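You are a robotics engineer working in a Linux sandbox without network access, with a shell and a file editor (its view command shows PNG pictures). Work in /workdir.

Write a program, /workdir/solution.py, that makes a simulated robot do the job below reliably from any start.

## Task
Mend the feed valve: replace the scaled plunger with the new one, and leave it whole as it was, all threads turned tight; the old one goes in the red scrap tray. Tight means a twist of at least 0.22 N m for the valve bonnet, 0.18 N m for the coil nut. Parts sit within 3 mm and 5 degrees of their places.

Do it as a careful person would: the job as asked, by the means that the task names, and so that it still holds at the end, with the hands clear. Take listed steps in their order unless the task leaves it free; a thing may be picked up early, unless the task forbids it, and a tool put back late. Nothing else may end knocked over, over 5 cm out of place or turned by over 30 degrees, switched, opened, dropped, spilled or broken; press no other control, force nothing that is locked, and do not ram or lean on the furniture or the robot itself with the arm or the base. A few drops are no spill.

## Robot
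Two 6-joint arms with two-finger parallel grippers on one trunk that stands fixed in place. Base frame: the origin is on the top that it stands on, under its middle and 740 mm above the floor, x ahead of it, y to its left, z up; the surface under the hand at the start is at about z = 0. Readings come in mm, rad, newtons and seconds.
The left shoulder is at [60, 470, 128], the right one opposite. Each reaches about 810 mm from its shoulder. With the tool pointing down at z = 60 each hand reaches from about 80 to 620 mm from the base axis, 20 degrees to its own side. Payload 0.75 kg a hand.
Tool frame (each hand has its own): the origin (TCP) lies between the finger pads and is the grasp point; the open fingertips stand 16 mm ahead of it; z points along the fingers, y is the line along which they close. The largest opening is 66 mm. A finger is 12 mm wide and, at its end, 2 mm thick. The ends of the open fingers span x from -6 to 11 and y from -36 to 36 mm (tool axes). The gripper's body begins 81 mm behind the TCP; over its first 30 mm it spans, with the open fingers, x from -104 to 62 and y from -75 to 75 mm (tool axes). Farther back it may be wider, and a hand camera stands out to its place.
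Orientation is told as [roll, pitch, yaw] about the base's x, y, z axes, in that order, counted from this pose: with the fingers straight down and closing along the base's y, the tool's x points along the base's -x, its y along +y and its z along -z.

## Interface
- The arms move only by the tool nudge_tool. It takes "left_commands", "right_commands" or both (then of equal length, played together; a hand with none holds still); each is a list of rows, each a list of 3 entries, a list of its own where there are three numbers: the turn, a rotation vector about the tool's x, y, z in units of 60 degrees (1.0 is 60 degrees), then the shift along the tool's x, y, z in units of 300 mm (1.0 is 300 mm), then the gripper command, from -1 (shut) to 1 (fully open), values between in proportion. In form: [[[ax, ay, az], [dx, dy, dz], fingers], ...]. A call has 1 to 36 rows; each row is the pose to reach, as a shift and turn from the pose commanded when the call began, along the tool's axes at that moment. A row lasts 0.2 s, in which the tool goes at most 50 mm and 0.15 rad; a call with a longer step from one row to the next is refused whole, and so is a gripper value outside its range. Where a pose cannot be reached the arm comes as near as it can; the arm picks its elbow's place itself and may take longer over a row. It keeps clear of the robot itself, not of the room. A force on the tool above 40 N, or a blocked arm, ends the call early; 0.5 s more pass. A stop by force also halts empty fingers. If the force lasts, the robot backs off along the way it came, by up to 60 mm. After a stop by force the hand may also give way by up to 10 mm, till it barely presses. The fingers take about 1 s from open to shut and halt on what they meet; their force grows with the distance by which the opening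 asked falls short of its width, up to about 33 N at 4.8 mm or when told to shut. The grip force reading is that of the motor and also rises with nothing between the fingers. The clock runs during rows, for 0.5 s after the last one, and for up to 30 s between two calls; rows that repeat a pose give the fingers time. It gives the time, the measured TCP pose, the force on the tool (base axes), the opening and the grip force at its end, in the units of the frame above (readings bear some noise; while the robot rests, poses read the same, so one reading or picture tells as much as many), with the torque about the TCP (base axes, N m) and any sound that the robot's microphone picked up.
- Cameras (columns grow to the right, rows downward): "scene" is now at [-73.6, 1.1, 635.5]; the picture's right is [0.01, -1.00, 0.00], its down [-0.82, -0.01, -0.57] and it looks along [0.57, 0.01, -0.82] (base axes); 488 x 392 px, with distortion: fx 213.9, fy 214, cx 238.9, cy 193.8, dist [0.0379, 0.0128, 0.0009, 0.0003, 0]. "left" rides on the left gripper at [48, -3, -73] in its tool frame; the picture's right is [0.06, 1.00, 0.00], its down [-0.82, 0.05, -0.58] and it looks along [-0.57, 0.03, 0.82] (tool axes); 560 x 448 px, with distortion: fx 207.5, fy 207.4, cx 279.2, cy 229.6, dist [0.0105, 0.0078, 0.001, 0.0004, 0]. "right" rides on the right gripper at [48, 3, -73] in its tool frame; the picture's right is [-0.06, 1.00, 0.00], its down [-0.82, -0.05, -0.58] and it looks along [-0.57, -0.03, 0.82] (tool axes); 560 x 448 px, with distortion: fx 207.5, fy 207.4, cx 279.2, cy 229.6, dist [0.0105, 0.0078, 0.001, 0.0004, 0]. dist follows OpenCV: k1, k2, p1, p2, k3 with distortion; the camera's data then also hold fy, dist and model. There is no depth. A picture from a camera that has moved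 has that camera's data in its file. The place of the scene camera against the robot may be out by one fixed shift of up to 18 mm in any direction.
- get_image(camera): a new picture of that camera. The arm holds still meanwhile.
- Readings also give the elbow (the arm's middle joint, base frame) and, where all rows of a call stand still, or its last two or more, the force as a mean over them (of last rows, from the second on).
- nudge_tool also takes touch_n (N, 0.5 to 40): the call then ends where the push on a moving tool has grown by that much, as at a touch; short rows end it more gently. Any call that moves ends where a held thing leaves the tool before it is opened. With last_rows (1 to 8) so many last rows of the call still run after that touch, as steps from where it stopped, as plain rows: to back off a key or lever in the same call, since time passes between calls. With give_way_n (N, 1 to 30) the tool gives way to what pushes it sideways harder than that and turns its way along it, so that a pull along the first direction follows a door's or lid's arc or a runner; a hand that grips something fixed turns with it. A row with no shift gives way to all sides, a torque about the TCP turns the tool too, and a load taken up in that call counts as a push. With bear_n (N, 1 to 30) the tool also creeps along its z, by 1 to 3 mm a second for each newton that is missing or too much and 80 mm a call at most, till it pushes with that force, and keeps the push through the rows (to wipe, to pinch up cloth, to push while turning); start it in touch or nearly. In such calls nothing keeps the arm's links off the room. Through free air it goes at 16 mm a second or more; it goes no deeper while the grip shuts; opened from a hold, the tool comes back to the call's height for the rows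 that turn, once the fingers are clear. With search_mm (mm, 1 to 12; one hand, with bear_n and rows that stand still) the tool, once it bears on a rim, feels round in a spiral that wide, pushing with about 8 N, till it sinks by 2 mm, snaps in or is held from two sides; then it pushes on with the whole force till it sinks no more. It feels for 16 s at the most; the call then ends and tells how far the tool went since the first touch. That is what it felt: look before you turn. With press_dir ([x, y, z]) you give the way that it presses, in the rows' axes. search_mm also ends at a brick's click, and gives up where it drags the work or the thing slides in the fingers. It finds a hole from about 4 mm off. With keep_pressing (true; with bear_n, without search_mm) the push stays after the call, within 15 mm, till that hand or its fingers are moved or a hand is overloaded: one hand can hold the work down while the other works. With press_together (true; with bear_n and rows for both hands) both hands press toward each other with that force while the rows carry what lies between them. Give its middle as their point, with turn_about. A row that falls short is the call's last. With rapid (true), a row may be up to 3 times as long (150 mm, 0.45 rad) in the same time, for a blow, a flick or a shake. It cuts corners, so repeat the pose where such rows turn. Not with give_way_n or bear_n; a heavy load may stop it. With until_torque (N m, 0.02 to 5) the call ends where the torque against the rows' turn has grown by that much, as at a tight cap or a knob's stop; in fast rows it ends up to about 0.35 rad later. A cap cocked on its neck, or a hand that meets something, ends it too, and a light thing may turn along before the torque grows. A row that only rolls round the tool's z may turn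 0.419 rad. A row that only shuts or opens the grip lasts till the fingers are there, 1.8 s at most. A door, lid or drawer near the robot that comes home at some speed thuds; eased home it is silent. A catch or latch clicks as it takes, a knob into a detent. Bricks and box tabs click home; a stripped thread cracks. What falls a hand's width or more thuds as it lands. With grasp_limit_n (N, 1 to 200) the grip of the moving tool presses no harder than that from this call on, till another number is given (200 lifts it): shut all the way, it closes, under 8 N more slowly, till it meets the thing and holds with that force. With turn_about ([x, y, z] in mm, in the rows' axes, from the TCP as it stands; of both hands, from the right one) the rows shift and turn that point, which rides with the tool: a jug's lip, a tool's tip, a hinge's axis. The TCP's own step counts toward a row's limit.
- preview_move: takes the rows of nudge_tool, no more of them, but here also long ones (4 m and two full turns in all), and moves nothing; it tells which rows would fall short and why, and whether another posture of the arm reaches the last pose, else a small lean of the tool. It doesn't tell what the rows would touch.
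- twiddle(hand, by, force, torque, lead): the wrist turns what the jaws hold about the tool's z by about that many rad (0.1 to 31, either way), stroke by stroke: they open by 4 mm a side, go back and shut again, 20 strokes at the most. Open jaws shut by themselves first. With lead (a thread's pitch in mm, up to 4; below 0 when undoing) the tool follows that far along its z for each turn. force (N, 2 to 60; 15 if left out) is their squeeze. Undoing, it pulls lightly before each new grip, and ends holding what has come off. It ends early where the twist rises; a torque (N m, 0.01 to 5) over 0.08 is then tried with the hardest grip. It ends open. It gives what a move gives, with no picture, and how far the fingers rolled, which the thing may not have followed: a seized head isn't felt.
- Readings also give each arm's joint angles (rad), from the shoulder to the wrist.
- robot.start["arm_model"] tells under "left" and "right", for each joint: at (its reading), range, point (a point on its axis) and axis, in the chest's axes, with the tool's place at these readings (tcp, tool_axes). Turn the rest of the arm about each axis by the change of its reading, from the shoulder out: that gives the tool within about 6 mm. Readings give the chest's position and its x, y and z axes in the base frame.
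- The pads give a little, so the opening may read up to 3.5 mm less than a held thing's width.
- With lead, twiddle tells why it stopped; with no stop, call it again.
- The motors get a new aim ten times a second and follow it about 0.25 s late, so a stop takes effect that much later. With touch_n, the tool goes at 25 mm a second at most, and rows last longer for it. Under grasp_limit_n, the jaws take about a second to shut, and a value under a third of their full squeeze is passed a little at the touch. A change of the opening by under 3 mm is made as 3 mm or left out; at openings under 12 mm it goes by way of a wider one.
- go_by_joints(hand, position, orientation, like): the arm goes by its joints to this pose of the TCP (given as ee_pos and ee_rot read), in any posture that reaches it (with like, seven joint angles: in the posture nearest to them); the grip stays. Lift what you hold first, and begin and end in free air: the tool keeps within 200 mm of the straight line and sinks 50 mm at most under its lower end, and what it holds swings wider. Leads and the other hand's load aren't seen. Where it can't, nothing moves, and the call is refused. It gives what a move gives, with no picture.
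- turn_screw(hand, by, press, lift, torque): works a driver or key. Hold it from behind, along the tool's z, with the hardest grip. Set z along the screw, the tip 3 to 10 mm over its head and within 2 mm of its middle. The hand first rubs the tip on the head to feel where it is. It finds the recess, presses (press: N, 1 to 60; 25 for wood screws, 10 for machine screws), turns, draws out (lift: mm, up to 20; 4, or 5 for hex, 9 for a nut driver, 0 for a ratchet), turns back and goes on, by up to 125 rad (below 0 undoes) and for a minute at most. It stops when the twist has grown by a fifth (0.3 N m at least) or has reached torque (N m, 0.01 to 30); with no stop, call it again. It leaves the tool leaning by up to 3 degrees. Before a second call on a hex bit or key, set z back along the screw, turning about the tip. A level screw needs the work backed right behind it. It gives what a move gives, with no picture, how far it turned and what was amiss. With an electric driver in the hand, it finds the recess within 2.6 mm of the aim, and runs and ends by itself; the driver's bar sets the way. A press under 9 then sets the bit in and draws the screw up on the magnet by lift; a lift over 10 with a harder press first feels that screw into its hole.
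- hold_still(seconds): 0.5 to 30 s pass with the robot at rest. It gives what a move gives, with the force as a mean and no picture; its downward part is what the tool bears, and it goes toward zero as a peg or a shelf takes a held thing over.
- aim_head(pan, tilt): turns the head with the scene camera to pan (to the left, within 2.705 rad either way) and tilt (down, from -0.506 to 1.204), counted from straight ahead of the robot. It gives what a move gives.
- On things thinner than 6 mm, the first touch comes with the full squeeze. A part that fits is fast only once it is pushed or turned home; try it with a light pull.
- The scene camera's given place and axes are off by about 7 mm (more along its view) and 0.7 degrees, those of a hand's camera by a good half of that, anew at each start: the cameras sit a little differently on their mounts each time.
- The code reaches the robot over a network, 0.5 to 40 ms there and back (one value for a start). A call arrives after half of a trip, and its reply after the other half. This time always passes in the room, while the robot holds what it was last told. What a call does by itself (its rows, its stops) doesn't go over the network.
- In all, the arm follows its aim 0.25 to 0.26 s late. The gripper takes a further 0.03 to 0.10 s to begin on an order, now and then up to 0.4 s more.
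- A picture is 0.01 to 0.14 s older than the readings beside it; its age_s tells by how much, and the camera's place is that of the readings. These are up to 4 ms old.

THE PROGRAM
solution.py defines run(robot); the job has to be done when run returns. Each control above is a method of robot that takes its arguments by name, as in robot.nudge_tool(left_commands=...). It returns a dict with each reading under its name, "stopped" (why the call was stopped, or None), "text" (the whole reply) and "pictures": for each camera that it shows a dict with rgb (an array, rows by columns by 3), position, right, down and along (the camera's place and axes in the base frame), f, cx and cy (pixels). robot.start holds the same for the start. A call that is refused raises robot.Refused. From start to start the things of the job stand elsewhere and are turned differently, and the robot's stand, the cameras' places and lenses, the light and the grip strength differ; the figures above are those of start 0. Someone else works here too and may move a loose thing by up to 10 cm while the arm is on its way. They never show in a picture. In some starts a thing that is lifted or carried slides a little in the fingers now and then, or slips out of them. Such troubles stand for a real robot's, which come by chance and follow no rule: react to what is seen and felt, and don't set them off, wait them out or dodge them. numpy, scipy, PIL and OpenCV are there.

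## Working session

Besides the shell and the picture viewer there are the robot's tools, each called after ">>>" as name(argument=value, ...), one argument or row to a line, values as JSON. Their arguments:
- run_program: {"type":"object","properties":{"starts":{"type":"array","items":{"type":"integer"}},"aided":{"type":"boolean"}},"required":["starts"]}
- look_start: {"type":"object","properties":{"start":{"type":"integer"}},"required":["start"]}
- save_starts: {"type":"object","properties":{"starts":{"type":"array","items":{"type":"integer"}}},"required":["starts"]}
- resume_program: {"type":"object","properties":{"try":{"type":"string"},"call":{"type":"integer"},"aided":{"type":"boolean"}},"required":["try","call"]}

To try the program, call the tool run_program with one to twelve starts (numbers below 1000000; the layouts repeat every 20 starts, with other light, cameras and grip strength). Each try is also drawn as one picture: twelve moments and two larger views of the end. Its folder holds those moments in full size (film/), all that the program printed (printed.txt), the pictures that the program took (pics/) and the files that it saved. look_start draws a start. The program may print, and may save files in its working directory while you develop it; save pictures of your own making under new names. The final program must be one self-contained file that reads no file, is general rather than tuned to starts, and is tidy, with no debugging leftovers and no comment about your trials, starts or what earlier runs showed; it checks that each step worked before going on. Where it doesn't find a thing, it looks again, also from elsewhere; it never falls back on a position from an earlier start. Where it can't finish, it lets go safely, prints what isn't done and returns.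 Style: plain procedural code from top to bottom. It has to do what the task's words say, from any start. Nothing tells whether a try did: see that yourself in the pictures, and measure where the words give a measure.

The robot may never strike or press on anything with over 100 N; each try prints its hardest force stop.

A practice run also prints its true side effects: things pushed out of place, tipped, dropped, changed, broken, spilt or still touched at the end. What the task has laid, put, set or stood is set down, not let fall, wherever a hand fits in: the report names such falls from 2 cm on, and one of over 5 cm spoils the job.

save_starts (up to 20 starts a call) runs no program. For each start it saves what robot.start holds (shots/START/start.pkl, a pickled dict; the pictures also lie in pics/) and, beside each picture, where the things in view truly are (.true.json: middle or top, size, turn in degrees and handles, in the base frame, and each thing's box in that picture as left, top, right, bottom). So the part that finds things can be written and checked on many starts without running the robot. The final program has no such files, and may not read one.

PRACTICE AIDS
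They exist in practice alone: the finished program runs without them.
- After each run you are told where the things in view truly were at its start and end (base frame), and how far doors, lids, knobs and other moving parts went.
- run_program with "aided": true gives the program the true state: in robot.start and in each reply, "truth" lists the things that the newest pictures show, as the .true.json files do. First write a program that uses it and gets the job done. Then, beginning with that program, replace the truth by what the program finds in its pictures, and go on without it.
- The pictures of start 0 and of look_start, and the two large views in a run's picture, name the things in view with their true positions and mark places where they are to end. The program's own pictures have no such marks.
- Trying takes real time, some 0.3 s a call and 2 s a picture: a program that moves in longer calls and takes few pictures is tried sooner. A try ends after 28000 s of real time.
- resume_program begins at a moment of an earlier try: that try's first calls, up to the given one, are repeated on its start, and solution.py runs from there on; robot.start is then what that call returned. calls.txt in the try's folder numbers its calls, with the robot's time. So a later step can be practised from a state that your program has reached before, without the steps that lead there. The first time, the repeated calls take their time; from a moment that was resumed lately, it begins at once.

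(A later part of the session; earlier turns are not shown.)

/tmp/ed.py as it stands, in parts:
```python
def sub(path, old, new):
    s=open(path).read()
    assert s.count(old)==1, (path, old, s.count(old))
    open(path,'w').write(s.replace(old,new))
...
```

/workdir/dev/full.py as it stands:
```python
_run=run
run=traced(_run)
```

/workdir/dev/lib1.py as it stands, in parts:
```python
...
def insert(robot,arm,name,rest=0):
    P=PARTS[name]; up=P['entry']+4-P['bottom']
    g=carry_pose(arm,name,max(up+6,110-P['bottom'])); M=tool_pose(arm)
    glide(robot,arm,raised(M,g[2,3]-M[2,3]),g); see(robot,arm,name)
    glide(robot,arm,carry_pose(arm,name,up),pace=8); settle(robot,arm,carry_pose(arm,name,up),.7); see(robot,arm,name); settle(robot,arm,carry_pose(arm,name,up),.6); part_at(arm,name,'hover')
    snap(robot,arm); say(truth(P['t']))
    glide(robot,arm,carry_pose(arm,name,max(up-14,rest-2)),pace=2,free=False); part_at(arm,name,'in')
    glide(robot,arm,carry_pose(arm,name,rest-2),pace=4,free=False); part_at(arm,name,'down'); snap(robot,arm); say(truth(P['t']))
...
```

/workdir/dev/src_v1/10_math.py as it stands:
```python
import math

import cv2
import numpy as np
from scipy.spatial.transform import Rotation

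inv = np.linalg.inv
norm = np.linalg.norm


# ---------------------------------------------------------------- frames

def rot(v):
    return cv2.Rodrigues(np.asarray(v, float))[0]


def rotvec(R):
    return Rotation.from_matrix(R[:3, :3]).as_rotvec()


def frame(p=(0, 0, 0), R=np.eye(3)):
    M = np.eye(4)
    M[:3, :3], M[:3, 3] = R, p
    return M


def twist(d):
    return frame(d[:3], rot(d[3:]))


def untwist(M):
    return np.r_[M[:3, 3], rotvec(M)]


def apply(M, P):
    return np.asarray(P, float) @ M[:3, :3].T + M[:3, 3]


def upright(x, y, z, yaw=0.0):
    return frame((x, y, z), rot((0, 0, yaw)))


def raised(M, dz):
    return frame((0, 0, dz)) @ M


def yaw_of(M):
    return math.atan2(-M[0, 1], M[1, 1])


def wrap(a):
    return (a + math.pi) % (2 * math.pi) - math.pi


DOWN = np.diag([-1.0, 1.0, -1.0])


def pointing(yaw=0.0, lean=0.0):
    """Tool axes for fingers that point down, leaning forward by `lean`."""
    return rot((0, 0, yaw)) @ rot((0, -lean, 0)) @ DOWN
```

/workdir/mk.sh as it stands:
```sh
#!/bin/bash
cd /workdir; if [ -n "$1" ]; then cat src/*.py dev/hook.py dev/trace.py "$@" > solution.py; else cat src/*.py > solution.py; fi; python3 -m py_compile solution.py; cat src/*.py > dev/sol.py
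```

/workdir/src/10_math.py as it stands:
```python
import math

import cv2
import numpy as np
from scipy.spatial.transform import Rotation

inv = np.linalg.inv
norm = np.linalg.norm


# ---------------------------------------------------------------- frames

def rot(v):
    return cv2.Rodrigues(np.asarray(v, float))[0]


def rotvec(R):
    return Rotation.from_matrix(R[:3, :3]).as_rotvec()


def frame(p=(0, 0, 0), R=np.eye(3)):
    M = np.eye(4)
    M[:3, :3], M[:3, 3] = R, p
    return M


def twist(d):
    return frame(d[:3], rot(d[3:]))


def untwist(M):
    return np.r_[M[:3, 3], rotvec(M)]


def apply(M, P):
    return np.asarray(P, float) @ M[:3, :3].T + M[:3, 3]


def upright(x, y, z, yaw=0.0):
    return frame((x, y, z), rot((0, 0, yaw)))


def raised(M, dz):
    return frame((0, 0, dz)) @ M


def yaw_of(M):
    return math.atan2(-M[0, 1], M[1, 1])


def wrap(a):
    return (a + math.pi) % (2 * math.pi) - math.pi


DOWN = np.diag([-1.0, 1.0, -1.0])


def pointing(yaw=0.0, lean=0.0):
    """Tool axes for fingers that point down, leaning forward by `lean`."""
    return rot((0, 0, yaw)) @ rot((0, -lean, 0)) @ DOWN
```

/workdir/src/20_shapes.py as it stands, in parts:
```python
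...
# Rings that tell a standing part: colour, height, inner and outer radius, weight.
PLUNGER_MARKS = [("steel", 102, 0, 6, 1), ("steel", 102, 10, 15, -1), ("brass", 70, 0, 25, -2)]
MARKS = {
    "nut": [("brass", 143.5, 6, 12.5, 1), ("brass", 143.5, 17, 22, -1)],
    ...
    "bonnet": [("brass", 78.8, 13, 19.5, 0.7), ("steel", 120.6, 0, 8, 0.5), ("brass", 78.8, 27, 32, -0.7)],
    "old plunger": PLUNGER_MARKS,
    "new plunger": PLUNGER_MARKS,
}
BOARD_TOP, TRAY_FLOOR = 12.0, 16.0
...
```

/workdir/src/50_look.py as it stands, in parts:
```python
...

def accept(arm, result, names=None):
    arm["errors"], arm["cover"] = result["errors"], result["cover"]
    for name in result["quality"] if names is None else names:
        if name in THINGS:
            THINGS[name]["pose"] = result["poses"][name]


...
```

>>> run_program(
  starts=[4],
)

```text
start 4: the program ran to its end; ended at 893 s after 579 calls; force stops 0; side effects: none; picture: runs/047_start4/film.png
truly, at the start (base frame, mm): new plunger middle [265.0, -200.0, 38.0], turned -66.0 degrees; valve coil middle [360.0, 30.0, 101.0], turned -90.0 degrees; coil washer middle [355.0, 30.0, 126.0], turned -90.0 degrees; valve bonnet middle [355.0, 30.0, 102.0], turned -90.0 degrees; coil nut middle [355.0, 30.0, 137.0], turned -90.0 degrees; red scrap tray top [405.0, 240.0, 16.0], turned -180.0 degrees; feed valve body middle [355.0, 30.0, 43.0], turned -90.0 degrees; red scrap tray middle [405.0, 240.0, 26.0], turned -90.0 degrees; valve kit board middle [355.0, 30.0, 14.0], turned -90.0 degrees; valve leaflet middle [647.0, 264.0, 133.0], turned -90.0 degrees; red plug middle [224.0, 488.0, 7.0], turned -90.0 degrees; red lead middle [381.0, 500.0, 3.0]; red plug middle [224.0,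 512.0, 7.0], turned -90.0 degrees
truly, at the end (base frame, mm): valve coil middle [360.0, 30.0, 101.0], turned -91.0 degrees; coil washer middle [355.0, 29.0, 126.0], turned -96.0 degrees; valve bonnet middle [355.0, 30.0, 102.0], turned -45.0 degrees; coil nut middle [355.0, 30.0, 137.0], turned 86.0 degrees; scaled plunger middle [404.0, 242.0, 42.0], turned -94.0 degrees; red scrap tray top [405.0, 240.0, 16.0], turned 180.0 degrees; red plug middle [224.0, 488.0, 7.0], turned -90.0 degrees; red scrap tray middle [405.0, 240.0, 26.0], turned -90.0 degrees; blue work t-shirt middle [358.0, -508.0, 48.0], its own corners (two of the hem, then the upper outer ends) [[349.0, -415.0, 9.0], [377.0, -519.0, 6.0], [228.0, -428.0, 16.0], [417.0, -439.0, 5.0]], the middle of its top edge [325.0, -617.0, 9.0], 12% lying open; red plug middle [224.0, 512.0, 7.0], turned -90.0 degrees; white laundry tote middle [335.0, -516.0, 38.0], turned -180.0 degrees; yellow plug middle [224.0, 535.0, 7.0], turned -90.0 degrees; yellow plug middle [224.0, 559.0, 7.0], turned -90.0 degrees; red lead middle [381.0, 500.0, 3.0]; green plug middle [224.0, 582.0, 7.0], turned -90.0 degrees; yellow lead middle [381.0, 548.0, 3.0]
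[183] DROP bonnet [  1. 331. 145.]
  [184] heard: thud
the bonnet has slipped out; looking for it
[230] DROP old plunger [ 33. 130. 158.]
  [231] heard: thud
the old plunger has slipped out; looking for it
[262] DROP new plunger [ -86. -228.  154.]
  [263] heard: thud
the new plunger has slipped out; looking for it
bonnet: twist 0.53 N m, 0.0 mm above its place
nut: twist 0.39 N m, 0.0 mm above its place
The valve is mended.
```

```bash
cd /workdir && cat > /tmp/e16.py <<'EOF'
import sys,re; sys.path.insert(0,'/tmp')
from ed import *
sub('src/10_math.py','import math\n\nimport cv2','''"""Mend the feed valve: take it apart, scrap the scaled plunger, put in the new one and build it up again.

The board that holds the valve is the frame of reference. The hand cameras find their own pose and that of the
parts by fitting known shapes to the pictures' edges. Lengths are in mm, angles in rad.
"""
import math

import cv2''')
sub('src/50_look.py','''def accept(arm, result, names=None):
    arm["errors"], arm["cover"] = result["errors"], result["cover"]
    for name in result["quality"] if names is None else names:
''','''def accept(arm, result):
    arm["errors"], arm["cover"] = result["errors"], result["cover"]
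    for name in result["quality"]:
''')
sub('src/20_shapes.py','''    "old plunger": PLUNGER_MARKS,
    "new plunger": PLUNGER_MARKS,
''','''    "new plunger": [("steel", 102, 0, 6, 1), ("steel", 102, 10, 15, -1), ("brass", 70, 0, 25, -2)],
''')
sub('src/20_shapes.py','''PLUNGER_MARKS = [("steel", 102, 0, 6, 1), ("steel", 102, 10, 15, -1), ("brass", 70, 0, 25, -2)]
''','')
EOF
grep -n "pick_up(\|spot(" src/*.py; python3 - <<'EOF'
import ast,re,glob
s=''.join(open(f).read() for f in sorted(glob.glob('/workdir/src/*.py'))); t=ast.parse(s)
for n in t.body:
    names=[n.name] if hasattr(n,'name') else [x.id for tt in getattr(n,'targets',[]) for x in ast.walk(tt) if isinstance(x,ast.Name)]
    for k in names:
        if len(re.findall(r'\b%s\b'%k,s))<2: print('unused',k)
for f in ast.walk(t):
    if isinstance(f,ast.FunctionDef):
        used={x.id for x in ast.walk(f) if isinstance(x,ast.Name) and isinstance(x.ctx,ast.Load)}
        for a in f.args.args:
            if a.arg not in used: print('unused arg',f.name,a.arg)
        for x in ast.walk(f):
            if isinstance(x,ast.Name) and isinstance(x.ctx,ast.Store) and x.id not in used and x.id!='_': print('unused var',f.name,x.id)
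EOF
```

```text
src/55_find.py:84:def spot(arm, cam, name, near, radius):
src/70_handle.py:160:def pick_up(robot, arm, name):
src/70_handle.py:168:        if not spot(arm, snap(robot, arm), name, expected, 130):
src/80_job.py:292:                pick_up(robot, arm, name)
```

```bash
cd /workdir && python3 - <<'EOF'
s=open('/tmp/e16.py').read(); s=s[:s.index("sub('src/20_shapes.py'")]
s+='''sub('src/80_job.py',"""    except (Failed, robot.Refused) as trouble:
        print(f"Stopping: {trouble}")""","""    except (Failed, robot.Refused, ValueError, cv2.error) as trouble:
        print(f"Stopping: {trouble}")""")
'''
exec(s)
EOF
./mk.sh && head -12 solution.py && wc solution.py && awk 'length>120' solution.py | wc -l; grep -n -i "trial\|start [0-9]\|debug\|TODO\|truth\|open(" solution.py; cp solution.py dev/final_v1.py
```

```text
"""Mend the feed valve: take it apart, scrap the scaled plunger, put in the new one and build it up again.

The board that holds the valve is the frame of reference. The hand cameras find their own pose and that of the
parts by fitting known shapes to the pictures' edges. Lengths are in mm, angles in rad.
"""
import math

import cv2
import numpy as np
from scipy.spatial.transform import Rotation

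inv = np.linalg.inv
 1916 10786 82218 solution.py
0
```

>>> run_program(
  starts=[24],
)

```text
start 24: the program ran to its end; ended at 727 s after 462 calls; force stops 0; side effects: none; picture: runs/048_start24/film.png
truly, at the start (base frame, mm): new plunger middle [265.0, -200.0, 38.0], turned -66.0 degrees; valve coil middle [359.0, 30.0, 101.0], turned -90.0 degrees; coil washer middle [355.0, 30.0, 126.0], turned -90.0 degrees; valve bonnet middle [355.0, 30.0, 102.0], turned -90.0 degrees; coil nut middle [355.0, 30.0, 137.0], turned -90.0 degrees; red scrap tray top [405.0, 240.0, 16.0], turned -180.0 degrees; feed valve body middle [355.0, 30.0, 43.0], turned -90.0 degrees; red scrap tray middle [405.0, 240.0, 26.0], turned -90.0 degrees; valve kit board middle [355.0, 30.0, 14.0], turned -90.0 degrees; valve leaflet middle [647.0, 264.0, 133.0], turned -90.0 degrees; red plug middle [224.0, 488.0, 7.0], turned -90.0 degrees; red lead middle [381.0, 501.0, 3.0]; red plug middle [224.0, 512.0, 7.0], turned -90.0 degrees
truly, at the end (base frame, mm): valve coil middle [359.0, 31.0, 101.0], turned -91.0 degrees; coil washer middle [355.0, 31.0, 126.0], turned -95.0 degrees; valve bonnet middle [355.0, 31.0, 102.0], turned 82.0 degrees; coil nut middle [355.0, 31.0, 137.0], turned 94.0 degrees; scaled plunger middle [406.0, 239.0, 42.0], turned -90.0 degrees; red scrap tray top [405.0, 240.0, 16.0], turned -180.0 degrees; red scrap tray middle [405.0, 240.0, 26.0], turned -90.0 degrees; blue work t-shirt middle [358.0, -508.0, 48.0], its own corners (two of the hem, then the upper outer ends) [[349.0, -415.0, 9.0], [377.0, -518.0, 6.0], [228.0, -427.0, 16.0], [417.0, -439.0, 5.0]], the middle of its top edge [326.0, -617.0, 9.0], 12%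 lying open; red plug middle [224.0, 488.0, 7.0], turned -90.0 degrees; white laundry tote middle [335.0, -516.0, 38.0], turned -180.0 degrees; red plug middle [224.0, 512.0, 7.0], turned -90.0 degrees; yellow plug middle [224.0, 535.0, 7.0], turned -90.0 degrees; red lead middle [381.0, 501.0, 3.0]; yellow plug middle [224.0, 559.0, 7.0], turned -90.0 degrees; feed valve body middle [355.0, 31.0, 43.0], turned -91.0 degrees; yellow lead middle [381.0, 548.0, 3.0]
bonnet: twist 0.59 N m, 0.0 mm above its place
nut: twist 0.38 N m, 0.0 mm above its place
The valve is mended.
```

View /workdir/runs/048_start24/film.png

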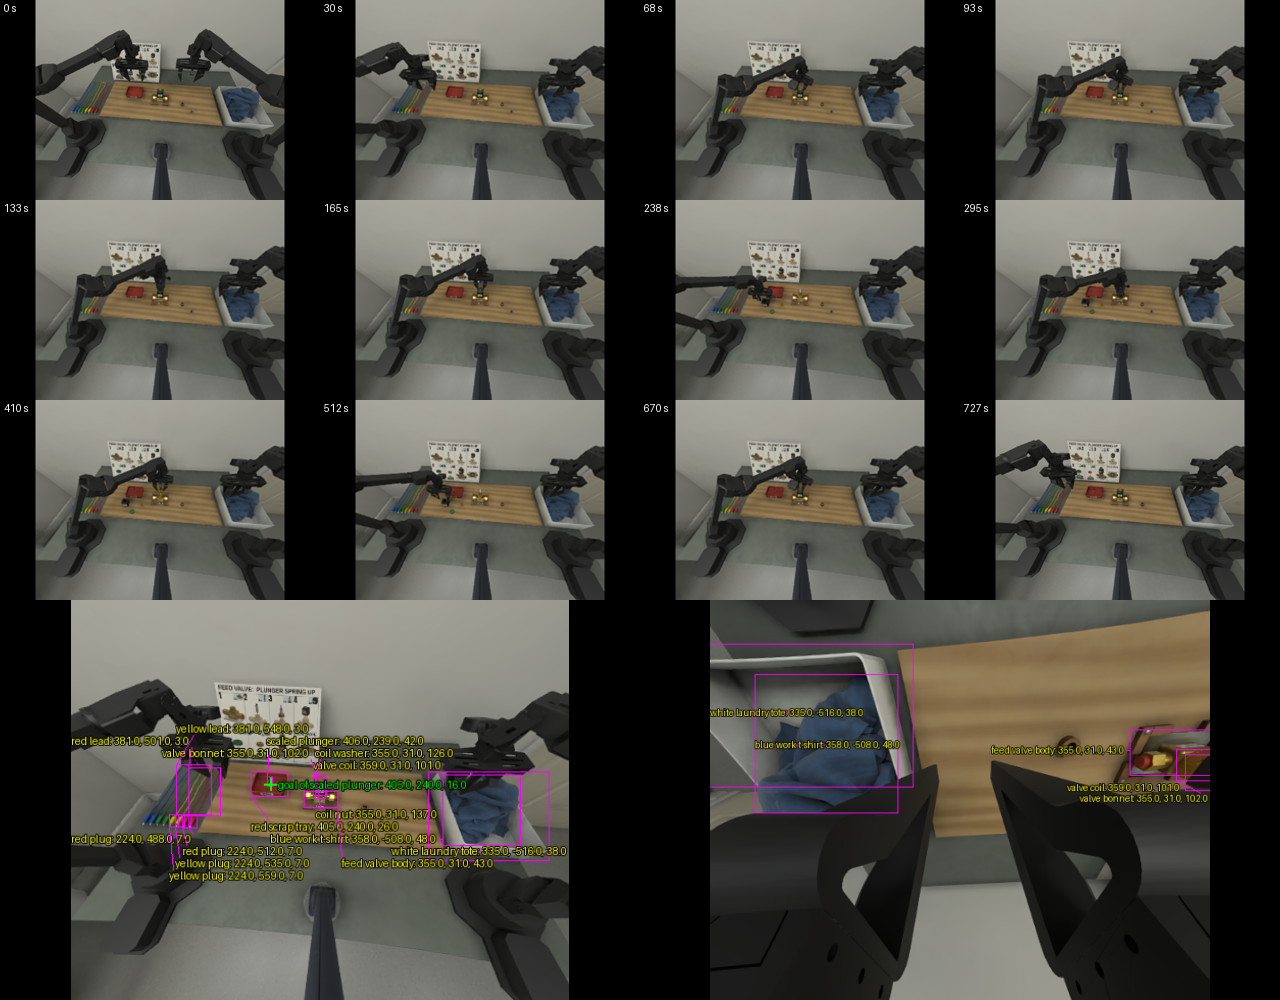

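```bash
cd /workdir && ls runs/048_start24; cat runs/048_start24/printed.txt; sed -n '1,3p;$p' runs/048_start24/calls.txt | cut -c1-250
```

```text
calls.txt
film
film.png
pics
printed.txt
solution.py
bonnet: twist 0.59 N m, 0.0 mm above its place
nut: twist 0.38 N m, 0.0 mm above its place
The valve is mended.
1 1.8 s go_by_joints
2 3.5 s go_by_joints
3 6.9 s nudge_tool
462 727.4 s nudge_tool
```

>>> run_program(
  starts=[25,26,27,28,29,30,31,32,33,34],
)

```text
start 25: the program ran to its end; ended at 757 s after 486 calls; force stops 0; side effects: none; picture: runs/049_start25/film.png
truly, at the start (base frame, mm): new plunger middle [287.0, -272.0, 38.0], turned -36.0 degrees; valve coil middle [360.0, -20.0, 101.0], turned -90.0 degrees; coil washer middle [355.0, -20.0, 126.0], turned -90.0 degrees; valve bonnet middle [355.0, -20.0, 102.0], turned -90.0 degrees; coil nut middle [355.0, -20.0, 137.0], turned -90.0 degrees; red scrap tray top [405.0, 190.0, 16.0], turned -180.0 degrees; red scrap tray middle [405.0, 190.0, 26.0], turned -90.0 degrees; feed valve body middle [355.0, -20.0, 43.0], turned -90.0 degrees; valve kit board middle [355.0, -20.0, 14.0], turned -90.0 degrees; valve leaflet middle [644.0, 198.0, 133.0], turned -91.0 degrees; red plug middle [224.0, 438.0, 7.0], turned -90.0 degrees; red lead middle [381.0, 451.0, 3.0]; red plug middle [224.0, 462.0, 7.0], turned -90.0 degrees; blue work t-shirt middle [358.0, -558.0, 48.0], its own corners (two of the hem, then the upper outer ends) [[349.0, -465.0, 9.0], [377.0, -568.0, 6.0], [228.0, -477.0, 16.0], [417.0, -489.0, 5.0]], the middle of its top edge [326.0, -667.0, 9.0], 12% lying open
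truly, at the end (base frame, mm): valve coil middle [360.0, -20.0, 101.0], turned -91.0 degrees; coil washer middle [356.0, -19.0, 126.0], turned -81.0 degrees; valve bonnet middle [355.0, -19.0, 102.0], turned 17.0 degrees; coil nut middle [355.0, -19.0, 137.0], turned 82.0 degrees; scaled plunger middle [406.0, 189.0, 42.0], turned -89.0 degrees; red scrap tray top [406.0, 190.0, 16.0], turned -180.0 degrees; red plug middle [224.0, 438.0, 7.0], turned -90.0 degrees; red plug middle [224.0, 462.0, 7.0], turned -90.0 degrees; yellow plug middle [224.0, 485.0, 7.0], turned -90.0 degrees; red scrap tray middle [406.0, 190.0, 26.0], turned -90.0 degrees; yellow plug middle [224.0, 509.0, 7.0], turned -90.0 degrees; red lead middle [381.0, 451.0, 3.0]; green plug middle [224.0, 532.0, 7.0], turned -90.0 degrees; blue work t-shirt middle [358.0, -558.0, 48.0], its own corners (two of the hem, then the upper outer ends) [[349.0, -465.0, 9.0], [377.0, -568.0, 6.0], [228.0, -477.0, 16.0], [417.0, -489.0, 5.0]], the middle of its top edge [326.0, -667.0, 9.0], 12% lying open; yellow lead middle [381.0, 498.0, 3.0]; white laundry tote middle [335.0, -566.0, 38.0], turned -180.0 degrees
bonnet: twist 0.60 N m, 0.0 mm above its place
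nut: twist 0.39 N m, 0.0 mm above its place
The valve is mended.

start 26: the program ran to its end; ended at 790 s after 508 calls; force stops 0; side effects: none; picture: runs/049_start26/film.png
truly, at the start (base frame, mm): new plunger middle [275.0, 2.0, 38.0], turned 3.0 degrees; valve coil middle [360.0, -20.0, 101.0], turned -90.0 degrees; coil washer middle [355.0, -20.0, 126.0], turned -90.0 degrees; valve bonnet middle [355.0, -20.0, 102.0], turned -90.0 degrees; coil nut middle [355.0, -20.0, 137.0], turned -90.0 degrees; red scrap tray top [405.0, 190.0, 16.0], turned -180.0 degrees; feed valve body middle [355.0, -20.0, 43.0], turned -90.0 degrees; valve kit board middle [355.0, -20.0, 14.0], turned -90.0 degrees; red scrap tray middle [405.0, 190.0, 26.0], turned -90.0 degrees; red plug middle [224.0, 438.0, 7.0], turned -90.0 degrees; valve leaflet middle [646.0, 189.0, 133.0], turned -90.0 degrees; red plug middle [224.0, 462.0, 7.0], turned -90.0 degrees
truly, at the end (base frame, mm): new plunger middle [355.0, -20.0, 84.0], turned -11.0 degrees; valve coil middle [360.0, -20.0, 101.0], turned -91.0 degrees; coil washer middle [356.0, -19.0, 126.0], turned -96.0 degrees; valve bonnet middle [355.0, -20.0, 102.0], turned 9.0 degrees; coil nut middle [355.0, -20.0, 137.0], turned -14.0 degrees; scaled plunger middle [405.0, 190.0, 42.0], turned -88.0 degrees; red scrap tray top [406.0, 189.0, 16.0], turned -180.0 degrees; red plug middle [224.0, 438.0, 7.0], turned -90.0 degrees; red plug middle [224.0, 462.0, 7.0], turned -90.0 degrees; yellow plug middle [224.0, 485.0, 7.0], turned -90.0 degrees; yellow plug middle [224.0, 509.0, 7.0], turned -90.0 degrees; red lead middle [381.0, 450.0, 3.0]; red scrap tray middle [406.0, 189.0, 26.0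], turned -90.0 degrees; green plug middle [224.0, 532.0, 7.0], turned -90.0 degrees; yellow lead middle [381.0, 498.0, 3.0]; green plug middle [224.0, 556.0, 7.0], turned -90.0 degrees
the bonnet has slipped out; looking for it
the bonnet has slipped out; looking for it
bonnet: twist 0.52 N m, 0.0 mm above its place
nut: twist 0.39 N m, 0.0 mm above its place
The valve is mended.

start 27: the program ran to its end; ended at 754 s after 472 calls; force stops 0; side effects: none; picture: runs/049_start27/film.png
truly, at the start (base frame, mm): new plunger middle [261.0, -77.0, 38.0], turned -177.0 degrees; valve coil middle [360.0, -20.0, 101.0], turned -90.0 degrees; coil washer middle [355.0, -20.0, 126.0], turned -90.0 degrees; valve bonnet middle [355.0, -20.0, 102.0], turned -90.0 degrees; coil nut middle [355.0, -20.0, 137.0], turned -90.0 degrees; red scrap tray top [405.0, 190.0, 16.0], turned -180.0 degrees; red scrap tray middle [405.0, 190.0, 26.0], turned -90.0 degrees; feed valve body middle [355.0, -20.0, 43.0], turned -90.0 degrees; valve kit board middle [355.0, -20.0, 14.0], turned -90.0 degrees; valve leaflet middle [637.0, 195.0, 133.0], turned -90.0 degrees; red plug middle [224.0, 438.0, 7.0], turned -90.0 degrees; red lead middle [381.0, 450.0, 3.0]; red plug middle [224.0, 462.0, 7.0], turned -90.0 degrees; yellow plug middle [224.0, 485.0, 7.0], turned -90.0 degrees
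truly, at the end (base frame, mm): valve coil middle [359.0, -21.0, 101.0], turned -91.0 degrees; coil washer middle [354.0, -21.0, 126.0], turned -93.0 degrees; valve bonnet middle [355.0, -21.0, 102.0], turned -5.0 degrees; coil nut middle [355.0, -21.0, 137.0], turned 23.0 degrees; scaled plunger middle [407.0, 190.0, 42.0], turned -89.0 degrees; red scrap tray top [406.0, 189.0, 16.0], turned 180.0 degrees; red plug middle [224.0, 438.0, 7.0], turned -90.0 degrees; red plug middle [224.0, 462.0, 7.0], turned -90.0 degrees; yellow plug middle [224.0, 485.0, 7.0], turned -90.0 degrees; yellow plug middle [224.0, 509.0, 7.0], turned -90.0 degrees; red scrap tray middle [406.0, 189.0, 26.0], turned -90.0 degrees; red lead middle [381.0, 450.0, 3.0]; green plug middle [224.0, 532.0, 7.0], turned -90.0 degrees; yellow lead middle [381.0, 498.0, 3.0]; green plug middle [224.0, 556.0, 7.0], turned -90.0 degrees; blue work t-shirt middle [358.0, -558.0, 48.0], its own corners (two of the hem, then the upper outer ends) [[349.0, -465.0, 9.0], [377.0, -569.0, 6.0], [228.0, -478.0, 16.0], [417.0, -489.0, 5.0]], the middle of its top edge [325.0, -667.0, 9.0], 12% lying open
bonnet: twist 0.55 N m, 0.0 mm above its place
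nut: twist 0.40 N m, 0.0 mm above its place
The valve is mended.

start 28: the program ran to its end; ended at 723 s after 459 calls; force stops 0; side effects: none; picture: runs/049_start28/film.png
truly, at the start (base frame, mm): new plunger middle [291.0, -53.0, 38.0], turned 60.0 degrees; valve coil middle [360.0, -70.0, 101.0], turned -90.0 degrees; coil washer middle [355.0, -70.0, 126.0], turned -90.0 degrees; valve bonnet middle [355.0, -70.0, 102.0], turned -90.0 degrees; coil nut middle [355.0, -70.0, 137.0], turned -90.0 degrees; red scrap tray top [405.0, 140.0, 16.0], turned -180.0 degrees; feed valve body middle [355.0, -70.0, 43.0], turned -90.0 degrees; red scrap tray middle [405.0, 140.0, 26.0], turned -90.0 degrees; valve kit board middle [355.0, -70.0, 14.0], turned -90.0 degrees; valve leaflet middle [637.0, 145.0, 133.0], turned -90.0 degrees; red plug middle [224.0, 388.0, 7.0], turned -90.0 degrees; red lead middle [381.0, 400.0, 3.0]; red plug middle [224.0, 412.0, 7.0], turned -90.0 degrees; yellow plug middle [224.0, 435.0, 7.0], turned -90.0 degrees; yellow lead middle [381.0, 448.0, 3.0]; yellow plug middle [224.0, 459.0, 7.0], turned -90.0 degrees
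truly, at the end (base frame, mm): new plunger middle [355.0, -70.0, 84.0], turned 62.0 degrees; valve coil middle [360.0, -70.0, 101.0], turned -91.0 degrees; coil washer middle [355.0, -69.0, 126.0], turned -102.0 degrees; valve bonnet middle [355.0, -70.0, 102.0], turned 21.0 degrees; coil nut middle [355.0, -70.0, 137.0], turned 81.0 degrees; scaled plunger middle [406.0, 139.0, 42.0], turned -89.0 degrees; red scrap tray top [406.0, 139.0, 16.0], turned -180.0 degrees; red plug middle [224.0, 388.0, 7.0], turned -90.0 degrees; red plug middle [224.0, 412.0, 7.0], turned -90.0 degrees; yellow plug middle [224.0, 435.0, 7.0], turned -90.0 degrees; yellow plug middle [224.0, 459.0, 7.0], turned -90.0 degrees; green plug middle [224.0, 482.0, 7.0], turned -90.0 degrees; red lead middle [381.0, 400.0, 3.0]; green plug middle [224.0, 506.0, 7.0], turned -90.0 degrees; yellow lead middle [381.0, 448.0, 3.0]; blue plug middle [224.0, 529.0, 7.0], turned -90.0 degrees
bonnet: twist 0.53 N m, 0.0 mm above its place
nut: twist 0.40 N m, 0.0 mm above its place
The valve is mended.

start 29: the program ran to its end; ended at 746 s after 475 calls; force stops 0; side effects: none; picture: runs/049_start29/film.png
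truly, at the start (base frame, mm): new plunger middle [306.0, -119.0, 38.0], turned 107.0 degrees; valve coil middle [360.0, -20.0, 101.0], turned -90.0 degrees; coil washer middle [355.0, -20.0, 126.0], turned -90.0 degrees; valve bonnet middle [355.0, -20.0, 102.0], turned -90.0 degrees; coil nut middle [355.0, -20.0, 137.0], turned -90.0 degrees; red scrap tray top [405.0, 190.0, 16.0], turned -180.0 degrees; feed valve body middle [355.0, -20.0, 43.0], turned -90.0 degrees; valve kit board middle [355.0, -20.0, 14.0], turned -90.0 degrees; red scrap tray middle [405.0, 190.0, 26.0], turned -90.0 degrees; valve leaflet middle [639.0, 191.0, 133.0], turned -90.0 degrees; red plug middle [224.0, 438.0, 7.0], turned -90.0 degrees
truly, at the end (base frame, mm): valve coil middle [360.0, -20.0, 101.0], turned -91.0 degrees; coil washer middle [355.0, -20.0, 126.0], turned -96.0 degrees; valve bonnet middle [355.0, -20.0, 102.0], turned -51.0 degrees; coil nut middle [355.0, -20.0, 137.0], turned 80.0 degrees; scaled plunger middle [405.0, 188.0, 42.0], turned -89.0 degrees; red scrap tray top [405.0, 190.0, 16.0], turned 180.0 degrees; red plug middle [224.0, 438.0, 7.0], turned -90.0 degrees; red plug middle [224.0, 462.0, 7.0], turned -90.0 degrees; yellow plug middle [224.0, 485.0, 7.0], turned -90.0 degrees; red scrap tray middle [405.0, 190.0, 26.0], turned -90.0 degrees; red lead middle [381.0, 450.0, 3.0]; yellow plug middle [224.0, 509.0, 7.0], turned -90.0 degrees; green plug middle [224.0, 532.0, 7.0], turned -90.0 degrees; yellow lead middle [381.0, 498.0, 3.0]; blue work t-shirt middle [358.0, -558.0, 48.0], its own corners (two of the hem, then the upper outer ends) [[349.0, -465.0, 9.0], [377.0, -569.0, 6.0], [228.0, -478.0, 16.0], [417.0, -489.0, 5.0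]], the middle of its top edge [325.0, -667.0, 9.0], 12% lying open; green plug middle [224.0, 556.0, 7.0], turned -90.0 degrees
bonnet: twist 0.54 N m, 0.0 mm above its place
nut: twist 0.40 N m, 0.0 mm above its place
The valve is mended.

start 30: the program ran to its end; ended at 793 s after 527 calls; force stops 0; side effects: none; picture: runs/049_start30/film.png
truly, at the start (base frame, mm): new plunger middle [276.0, -230.0, 38.0], turned 124.0 degrees; valve coil middle [360.0, -20.0, 101.0], turned -90.0 degrees; coil washer middle [355.0, -20.0, 126.0], turned -90.0 degrees; valve bonnet middle [355.0, -20.0, 102.0], turned -90.0 degrees; coil nut middle [355.0, -20.0, 137.0], turned -90.0 degrees; red scrap tray top [405.0, 190.0, 16.0], turned -180.0 degrees; feed valve body middle [355.0, -20.0, 43.0], turned -90.0 degrees; valve kit board middle [355.0, -20.0, 14.0], turned -90.0 degrees; red scrap tray middle [405.0, 190.0, 26.0], turned -90.0 degrees; valve leaflet middle [644.0, 158.0, 133.0], turned -89.0 degrees; red plug middle [224.0, 438.0, 7.0], turned -90.0 degrees
truly, at the end (base frame, mm): valve coil middle [359.0, -21.0, 101.0], turned -91.0 degrees; coil washer middle [355.0, -20.0, 126.0], turned -96.0 degrees; valve bonnet middle [355.0, -20.0, 102.0], turned -38.0 degrees; coil nut middle [355.0, -20.0, 137.0], turned 62.0 degrees; scaled plunger middle [406.0, 190.0, 42.0], turned -91.0 degrees; red scrap tray top [406.0, 189.0, 16.0], turned -180.0 degrees; red plug middle [224.0, 438.0, 7.0], turned -90.0 degrees; red plug middle [224.0, 462.0, 7.0], turned -90.0 degrees; red scrap tray middle [406.0, 189.0, 26.0], turned -90.0 degrees; yellow plug middle [224.0, 485.0, 7.0], turned -90.0 degrees; blue work t-shirt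 middle [358.0, -558.0, 48.0], its own corners (two of the hem, then the upper outer ends) [[349.0, -465.0, 9.0], [377.0, -568.0, 6.0], [228.0, -477.0, 16.0], [417.0, -489.0, 5.0]], the middle of its top edge [326.0, -667.0, 9.0], 12% lying open; yellow plug middle [224.0, 509.0, 7.0], turned -90.0 degrees; red lead middle [381.0, 451.0, 3.0]; white laundry tote middle [335.0, -566.0, 38.0], turned -180.0 degrees; green plug middle [224.0, 532.0, 7.0], turned -90.0 degrees; yellow lead middle [381.0, 498.0, 3.0]
the coil has slipped out; looking for it
bonnet: twist 0.59 N m, 0.0 mm above its place
nut: twist 0.41 N m, 0.0 mm above its place
The valve is mended.

start 31: the program ran to its end; ended at 762 s after 496 calls; force stops 0; side effects: none; picture: runs/049_start31/film.png
truly, at the start (base frame, mm): new plunger middle [324.0, -271.0, 38.0], turned -117.0 degrees; valve coil middle [360.0, -20.0, 101.0], turned -90.0 degrees; coil washer middle [355.0, -20.0, 126.0], turned -90.0 degrees; valve bonnet middle [355.0, -20.0, 102.0], turned -90.0 degrees; coil nut middle [355.0, -20.0, 137.0], turned -90.0 degrees; red scrap tray top [405.0, 190.0, 16.0], turned -180.0 degrees; feed valve body middle [355.0, -20.0, 43.0], turned -90.0 degrees; red scrap tray middle [405.0, 190.0, 26.0], turned -90.0 degrees; valve kit board middle [355.0, -20.0, 14.0], turned -90.0 degrees; valve leaflet middle [643.0, 187.0, 133.0], turned -89.0 degrees; red plug middle [224.0, 438.0, 7.0], turned -90.0 degrees; red lead middle [381.0, 451.0, 3.0]; red plug middle [224.0, 462.0, 7.0], turned -90.0 degrees
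truly, at the end (base frame, mm): valve coil middle [359.0, -20.0, 101.0], turned -91.0 degrees; coil washer middle [356.0, -19.0, 126.0], turned -97.0 degrees; valve bonnet middle [355.0, -20.0, 102.0], turned 14.0 degrees; coil nut middle [355.0, -20.0, 137.0], turned 47.0 degrees; scaled plunger middle [408.0, 189.0, 42.0], turned -90.0 degrees; red scrap tray top [406.0, 190.0, 16.0], turned -180.0 degrees; red plug middle [224.0, 438.0, 7.0], turned -90.0 degrees; red plug middle [224.0, 462.0, 7.0], turned -90.0 degrees; yellow plug middle [224.0, 485.0, 7.0], turned -90.0 degrees; yellow plug middle [224.0, 509.0, 7.0], turned -90.0 degrees; red lead middle [381.0, 451.0, 3.0]; green plug middle [224.0, 532.0, 7.0], turned -90.0 degrees; red scrap tray middle [406.0, 190.0, 26.0], turned -90.0 degrees; yellow lead middle [381.0, 498.0, 3.0]; green plug middle [224.0, 556.0, 7.0], turned -90.0 degrees; blue plug middle [224.0, 579.0, 7.0], turned -90.0 degrees
bonnet: twist 0.58 N m, 0.0 mm above its place
nut: twist 0.38 N m, 0.0 mm above its place
The valve is mended.

start 32: the program ran to its end; ended at 828 s after 524 calls; force stops 1, the hardest at 48 N; side effects: none; picture: runs/049_start32/film.png
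truly, at the start (base frame, mm): new plunger middle [237.0, -194.0, 38.0], turned 10.0 degrees; valve coil middle [360.0, -20.0, 101.0], turned -90.0 degrees; coil washer middle [355.0, -20.0, 126.0], turned -90.0 degrees; valve bonnet middle [355.0, -20.0, 102.0], turned -90.0 degrees; coil nut middle [355.0, -20.0, 137.0], turned -90.0 degrees; red scrap tray top [405.0, 190.0, 16.0], turned -180.0 degrees; red scrap tray middle [405.0, 190.0, 26.0], turned -90.0 degrees; feed valve body middle [355.0, -20.0, 43.0], turned -90.0 degrees; valve kit board middle [355.0, -20.0, 14.0], turned -90.0 degrees; valve leaflet middle [644.0, 183.0, 133.0], turned -90.0 degrees; red plug middle [224.0, 438.0, 7.0], turned -90.0 degrees; red lead middle [381.0, 451.0, 3.0]; red plug middle [224.0, 462.0, 7.0], turned -90.0 degrees
truly, at the end (base frame, mm): valve coil middle [360.0, -19.0, 101.0], turned -91.0 degrees; coil washer middle [355.0, -20.0, 126.0], turned -96.0 degrees; valve bonnet middle [355.0, -20.0, 102.0], turned 8.0 degrees; coil nut middle [355.0, -20.0, 137.0], turned 165.0 degrees; scaled plunger middle [406.0, 190.0, 42.0], turned -89.0 degrees; red scrap tray top [406.0, 190.0, 16.0], turned -180.0 degrees; red plug middle [224.0, 438.0, 7.0], turned -90.0 degrees; red plug middle [224.0, 462.0, 7.0], turned -90.0 degrees; yellow plug middle [224.0, 485.0, 7.0], turned -90.0 degrees; red scrap tray middle [406.0, 190.0, 26.0], turned -90.0 degrees; yellow plug middle [224.0, 509.0, 7.0], turned -90.0 degrees; red lead middle [381.0, 451.0, 3.0]; green plug middle [224.0, 532.0, 7.0], turned -90.0 degrees; blue work t-shirt middle [358.0, -558.0, 48.0], its own corners (two of the hem, then the upper outer ends) [[349.0, -465.0, 9.0], [377.0, -568.0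, 6.0], [228.0, -477.0, 16.0], [417.0, -489.0, 5.0]], the middle of its top edge [326.0, -667.0, 9.0], 12% lying open; yellow lead middle [381.0, 498.0, 3.0]; green plug middle [224.0, 556.0, 7.0], turned -90.0 degrees
the coil has slipped out; looking for it
bonnet: twist 0.54 N m, 0.0 mm above its place
nut: twist 0.39 N m, 0.0 mm above its place
The valve is mended.

start 33: the program ran to its end; ended at 793 s after 523 calls; force stops 0; side effects: none; picture: runs/049_start33/film.png
truly, at the start (base frame, mm): new plunger middle [267.0, -120.0, 38.0], turned -152.0 degrees; valve coil middle [360.0, -20.0, 101.0], turned -90.0 degrees; coil washer middle [355.0, -20.0, 126.0], turned -90.0 degrees; valve bonnet middle [355.0, -20.0, 102.0], turned -90.0 degrees; coil nut middle [355.0, -20.0, 137.0], turned -90.0 degrees; red scrap tray top [405.0, 190.0, 16.0], turned -180.0 degrees; red scrap tray middle [405.0, 190.0, 26.0], turned -90.0 degrees; feed valve body middle [355.0, -20.0, 43.0], turned -90.0 degrees; valve kit board middle [355.0, -20.0, 14.0], turned -90.0 degrees; valve leaflet middle [637.0, 195.0, 133.0], turned -90.0 degrees; red lead middle [381.0, 451.0, 3.0]; red plug middle [224.0, 438.0, 7.0], turned -90.0 degrees
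truly, at the end (base frame, mm): valve coil middle [360.0, -19.0, 101.0], turned -91.0 degrees; coil washer middle [356.0, -19.0, 126.0], turned -97.0 degrees; valve bonnet middle [355.0, -20.0, 102.0], turned 19.0 degrees; coil nut middle [355.0, -20.0, 137.0], turned 81.0 degrees; scaled plunger middle [407.0, 190.0, 42.0], turned -89.0 degrees; red scrap tray top [405.0, 190.0, 16.0], turned -180.0 degrees; red plug middle [224.0, 438.0, 7.0], turned -90.0 degrees; red plug middle [224.0, 462.0, 7.0], turned -90.0 degrees; yellow plug middle [224.0, 485.0, 7.0], turned -90.0 degrees; yellow plug middle [224.0, 509.0, 7.0], turned -90.0 degrees; red scrap tray middle [405.0, 190.0, 26.0], turned -90.0 degrees; red lead middle [381.0, 451.0, 3.0]; green plug middle [224.0, 532.0, 7.0], turned -90.0 degrees; green plug middle [224.0, 556.0, 7.0], turned -90.0 degrees; yellow lead middle [381.0, 498.0, 3.0]; blue work t-shirt middle [358.0, -558.0, 48.0], its own corners (two of the hem, then the upper outer ends) [[349.0, -465.0, 9.0], [377.0, -568.0, 6.0], [228.0, -477.0, 16.0], [417.0, -489.0, 5.0]], the middle of its top edge [326.0, -667.0, 9.0], 12% lying open
the nut has slipped out; looking for it
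bonnet: twist 0.48 N m, 0.0 mm above its place
nut: twist 0.39 N m, 0.0 mm above its place
The valve is mended.

start 34: the program ran to its end; ended at 729 s after 473 calls; force stops 0; side effects: none; picture: runs/049_start34/film.png
truly, at the start (base frame, mm): new plunger middle [269.0, -181.0, 38.0], turned 12.0 degrees; valve coil middle [360.0, -20.0, 101.0], turned -90.0 degrees; coil washer middle [355.0, -20.0, 126.0], turned -90.0 degrees; valve bonnet middle [355.0, -20.0, 102.0], turned -90.0 degrees; coil nut middle [355.0, -20.0, 137.0], turned -90.0 degrees; red scrap tray top [405.0, 190.0, 16.0], turned -180.0 degrees; feed valve body middle [355.0, -20.0, 43.0], turned -90.0 degrees; valve kit board middle [355.0, -20.0, 14.0], turned -90.0 degrees; red scrap tray middle [405.0, 190.0, 26.0], turned -90.0 degrees; valve leaflet middle [645.0, 225.0, 133.0], turned -89.0 degrees; red plug middle [224.0, 438.0, 7.0], turned -90.0 degrees
truly, at the end (base frame, mm): valve coil middle [359.0, -21.0, 101.0], turned -91.0 degrees; coil washer middle [356.0, -20.0, 126.0], turned -96.0 degrees; valve bonnet middle [355.0, -20.0, 102.0], turned -75.0 degrees; coil nut middle [355.0, -20.0, 137.0], turned 77.0 degrees; scaled plunger middle [405.0, 190.0, 42.0], turned -90.0 degrees; red scrap tray top [406.0, 189.0, 16.0], turned 180.0 degrees; red plug middle [224.0, 438.0, 7.0], turned -90.0 degrees; red scrap tray middle [406.0, 189.0, 26.0], turned -90.0 degrees; red plug middle [224.0, 462.0, 7.0], turned -90.0 degrees; red lead middle [381.0, 450.0, 3.0]; yellow plug middle [224.0, 485.0, 7.0], turned -90.0 degrees; blue work t-shirt middle [358.0, -558.0, 48.0], its own corners (two of the hem, then the upper outer ends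) [[349.0, -465.0, 9.0], [377.0, -569.0, 6.0], [228.0, -478.0, 16.0], [417.0, -489.0, 5.0]], the middle of its top edge [325.0, -667.0, 9.0], 12% lying open; yellow plug middle [224.0, 509.0, 7.0], turned -90.0 degrees; yellow lead middle [381.0, 498.0, 3.0]; green plug middle [224.0, 532.0, 7.0], turned -90.0 degrees; white laundry tote middle [335.0, -566.0, 38.0], turned -180.0 degrees
bonnet: twist 0.49 N m, 0.0 mm above its place
nut: twist 0.41 N m, 0.0 mm above its place
The valve is mended.
```

```bash
cd /workdir; ls runs/049_start32 runs/049_start26; grep -n -i "stop\|thud\|force" runs/049_start32/calls.txt | head -30 | cut -c1-200; echo; grep -n -i "stop\|thud\|force" runs/049_start26/calls.txt | head -20 | cut -c1-200; ls runs/049_start32/pics | wc -l;  ls runs/049_start26/pics | wc -l
```

```text
runs/049_start26:
calls.txt
film
film.png
pics
printed.txt
solution.py

runs/049_start32:
calls.txt
film
film.png
pics
printed.txt
solution.py

196
206
```

```bash
cd /workdir && awk '{print $4}' runs/049_start32/calls.txt | sort | uniq -c; grep -v "nudge_tool$\|get_image$\|go_by_joints$" runs/049_start32/calls.txt | head; cat > /tmp/strip.py <<'EOF'
import sys,glob,json,os
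import numpy as np
from PIL import Image,ImageDraw
run,a,b=sys.argv[1],int(sys.argv[2]),int(sys.argv[3]); step=int(sys.argv[4]) if len(sys.argv)>4 else 1
fs=[f for f in sorted(glob.glob('/workdir/runs/%s/pics/*.png'%run)) if a<=int(os.path.basename(f)[:3])<=b and 'scene' not in f][::step]
W=Image.new('RGB',(6*224,((len(fs)+5)//6)*180))
for k,f in enumerate(fs):
    im=Image.open(f).convert('RGB').crop((56,0,504,360)).resize((224,180),Image.LANCZOS).rotate(180); ImageDraw.Draw(im).text((3,3),os.path.basename(f)[:5],fill=(255,255,0)); W.paste(im,(k%6*224,k//6*180))
W.save('/tmp/m.png'); print(len(fs))
EOF
python3 - <<'EOF'
import glob,json,os
for r in ('049_start32',):
    print(' '.join('%s:%s'%(os.path.basename(f)[:3],','.join('%.0f'%v for v in json.load(open(f))['position'])) for f in sorted(glob.glob('/workdir/runs/%s/pics/*.json'%r))[14:]))
EOF
```

```text
     95 get_image
     16 go_by_joints
    413 nudge_tool
034:248,-139,256 037:313,-19,250 040:313,-18,224 124:312,-18,237 130:313,-19,233 134:314,-19,262 136:341,-153,256 138:343,-152,125 146:312,-20,251 148:312,-19,216 153:312,-18,216 156:314,-18,252 158:282,-256,255 160:283,-257,121 168:308,-19,246 171:308,-19,177 173:308,-19,176 176:308,-19,253 178:186,-302,256 184:203,-295,255 187:196,-274,175 190:198,-275,119 194:197,-275,119 196:191,-301,267 198:192,-301,134 206:191,-302,166 208:191,-301,112 210:191,-301,111 212:191,-303,259 215:191,-302,126 222:313,-18,249 225:313,-17,156 254:310,-18,163 258:313,-18,161 261:314,-19,218 263:434,-154,219 265:433,-152,125 274:321,34,202 277:323,34,160 279:322,34,160 282:321,34,185 284:368,242,217 287:369,243,131 292:371,242,149 296:206,-236,179 298:206,-235,125 304:206,-235,124 306:207,-236,228 308:326,-61,229 310:326,-61,189 321:327,-63,170 326:327,-63,209 329:433,-153,186 331:433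,-153,110 335:432,-153,109 337:432,-154,218 340:313,-19,222 343:313,-20,212 351:312,-22,162 401:312,-17,158 405:192,-300,168 407:191,-301,112 409:191,-301,112 411:190,-302,262 413:314,-20,261 416:314,-19,250 436:313,-18,187 440:314,-19,248 444:285,-256,160 446:284,-255,105 449:284,-255,104 451:283,-257,254 453:314,-19,254 455:314,-19,244 460:314,-17,215 464:314,-18,248 468:343,-152,163 470:342,-150,107 472:342,-150,107 474:342,-151,256 476:314,-20,253 482:314,-19,244 486:314,-17,234 575:311,-20,226
```

```bash
cd /workdir && grep go_by runs/049_start32/calls.txt | awk '{printf "%s ",$1}'; echo; sed -n '176,216p' runs/049_start32/calls.txt | awk '{printf "%s:%s:%s ",$1,$2,substr($4,1,3)}'; python3 /tmp/strip.py 049_start32 171 215
```

```text
1 2 115 135 151 169 184 230 250 282 310 336 391 414 439 495 
176:270.3:get 177:272.4:nud 178:272.4:get 179:274.6:nud 180:274.6:get 181:276.8:nud 182:276.8:get 183:279.0:nud 184:279.8:go_ 185:281.1:nud 186:282.8:nud 187:283.9:nud 188:288.7:nud 189:288.7:get 190:291.8:nud 191:291.8:get 192:293.2:nud 193:294.2:nud 194:295.5:nud 195:296.4:nud 196:297.9:nud 197:299.8:nud 198:302.7:nud 199:304.0:nud 200:307.3:nud 201:308.2:nud 202:309.8:nud 203:311.5:nud 204:314.4:nud 205:315.7:nud 206:318.9:nud 207:319.8:nud 208:321.6:nud 209:323.3:nud 210:326.4:nud 211:327.7:nud 212:330.9:nud 213:332.7:nud 214:334.4:nud 215:337.4:nud 216:338.7:nud 15
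```

View /tmp/m.png

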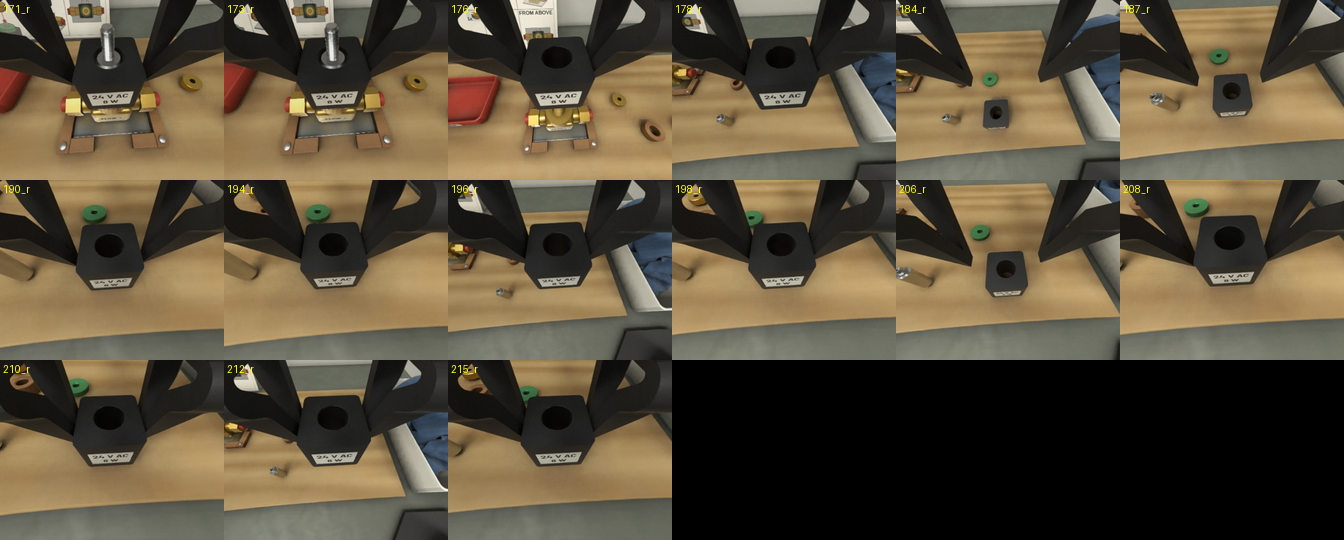

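```bash
cd /workdir && ./mk.sh dev/full.py && cat dev/calls.py
```

```text
import sys,pickle,numpy as np
np.set_printoptions(linewidth=220,suppress=True,precision=2)
L=pickle.load(open('/workdir/runs/%s/log.pkl'%sys.argv[1],'rb'))['log']
a,b=int(sys.argv[2]),int(sys.argv[3])
last='right'
for i,(n,k,r,x) in enumerate(L,1):
    h=k.get('hand') or k.get('camera') or ('left' if 'left_commands' in k else 'right' if 'right_commands' in k else last); last=h
    if not a<=i<=b: continue
    if n=='get_image': print(i,'image',h); continue
    rows=k.get(h+'_commands'); d=''
    if rows: d='%dr t%s s%s g%.2f'%(len(rows),np.round(np.array(rows[-1][0])*1.047,2),np.round(np.array(rows[-1][1])*300,1),rows[-1][2])
    print(i,n[:5],h[0],d,'| t%.0f'%r['clock'],'p',np.array(r[h+'_ee_pos']),'q6 %.2f'%r[h+'_joint angles'][-1],'F',np.round(r[h+'_contact_force']),'T%.2f'%r[h+'_ft_torque'][2],'w',r[h+'_grip_width'],r[h+'_grasp_force'],(r.get('stopped') or '')[:60])
```

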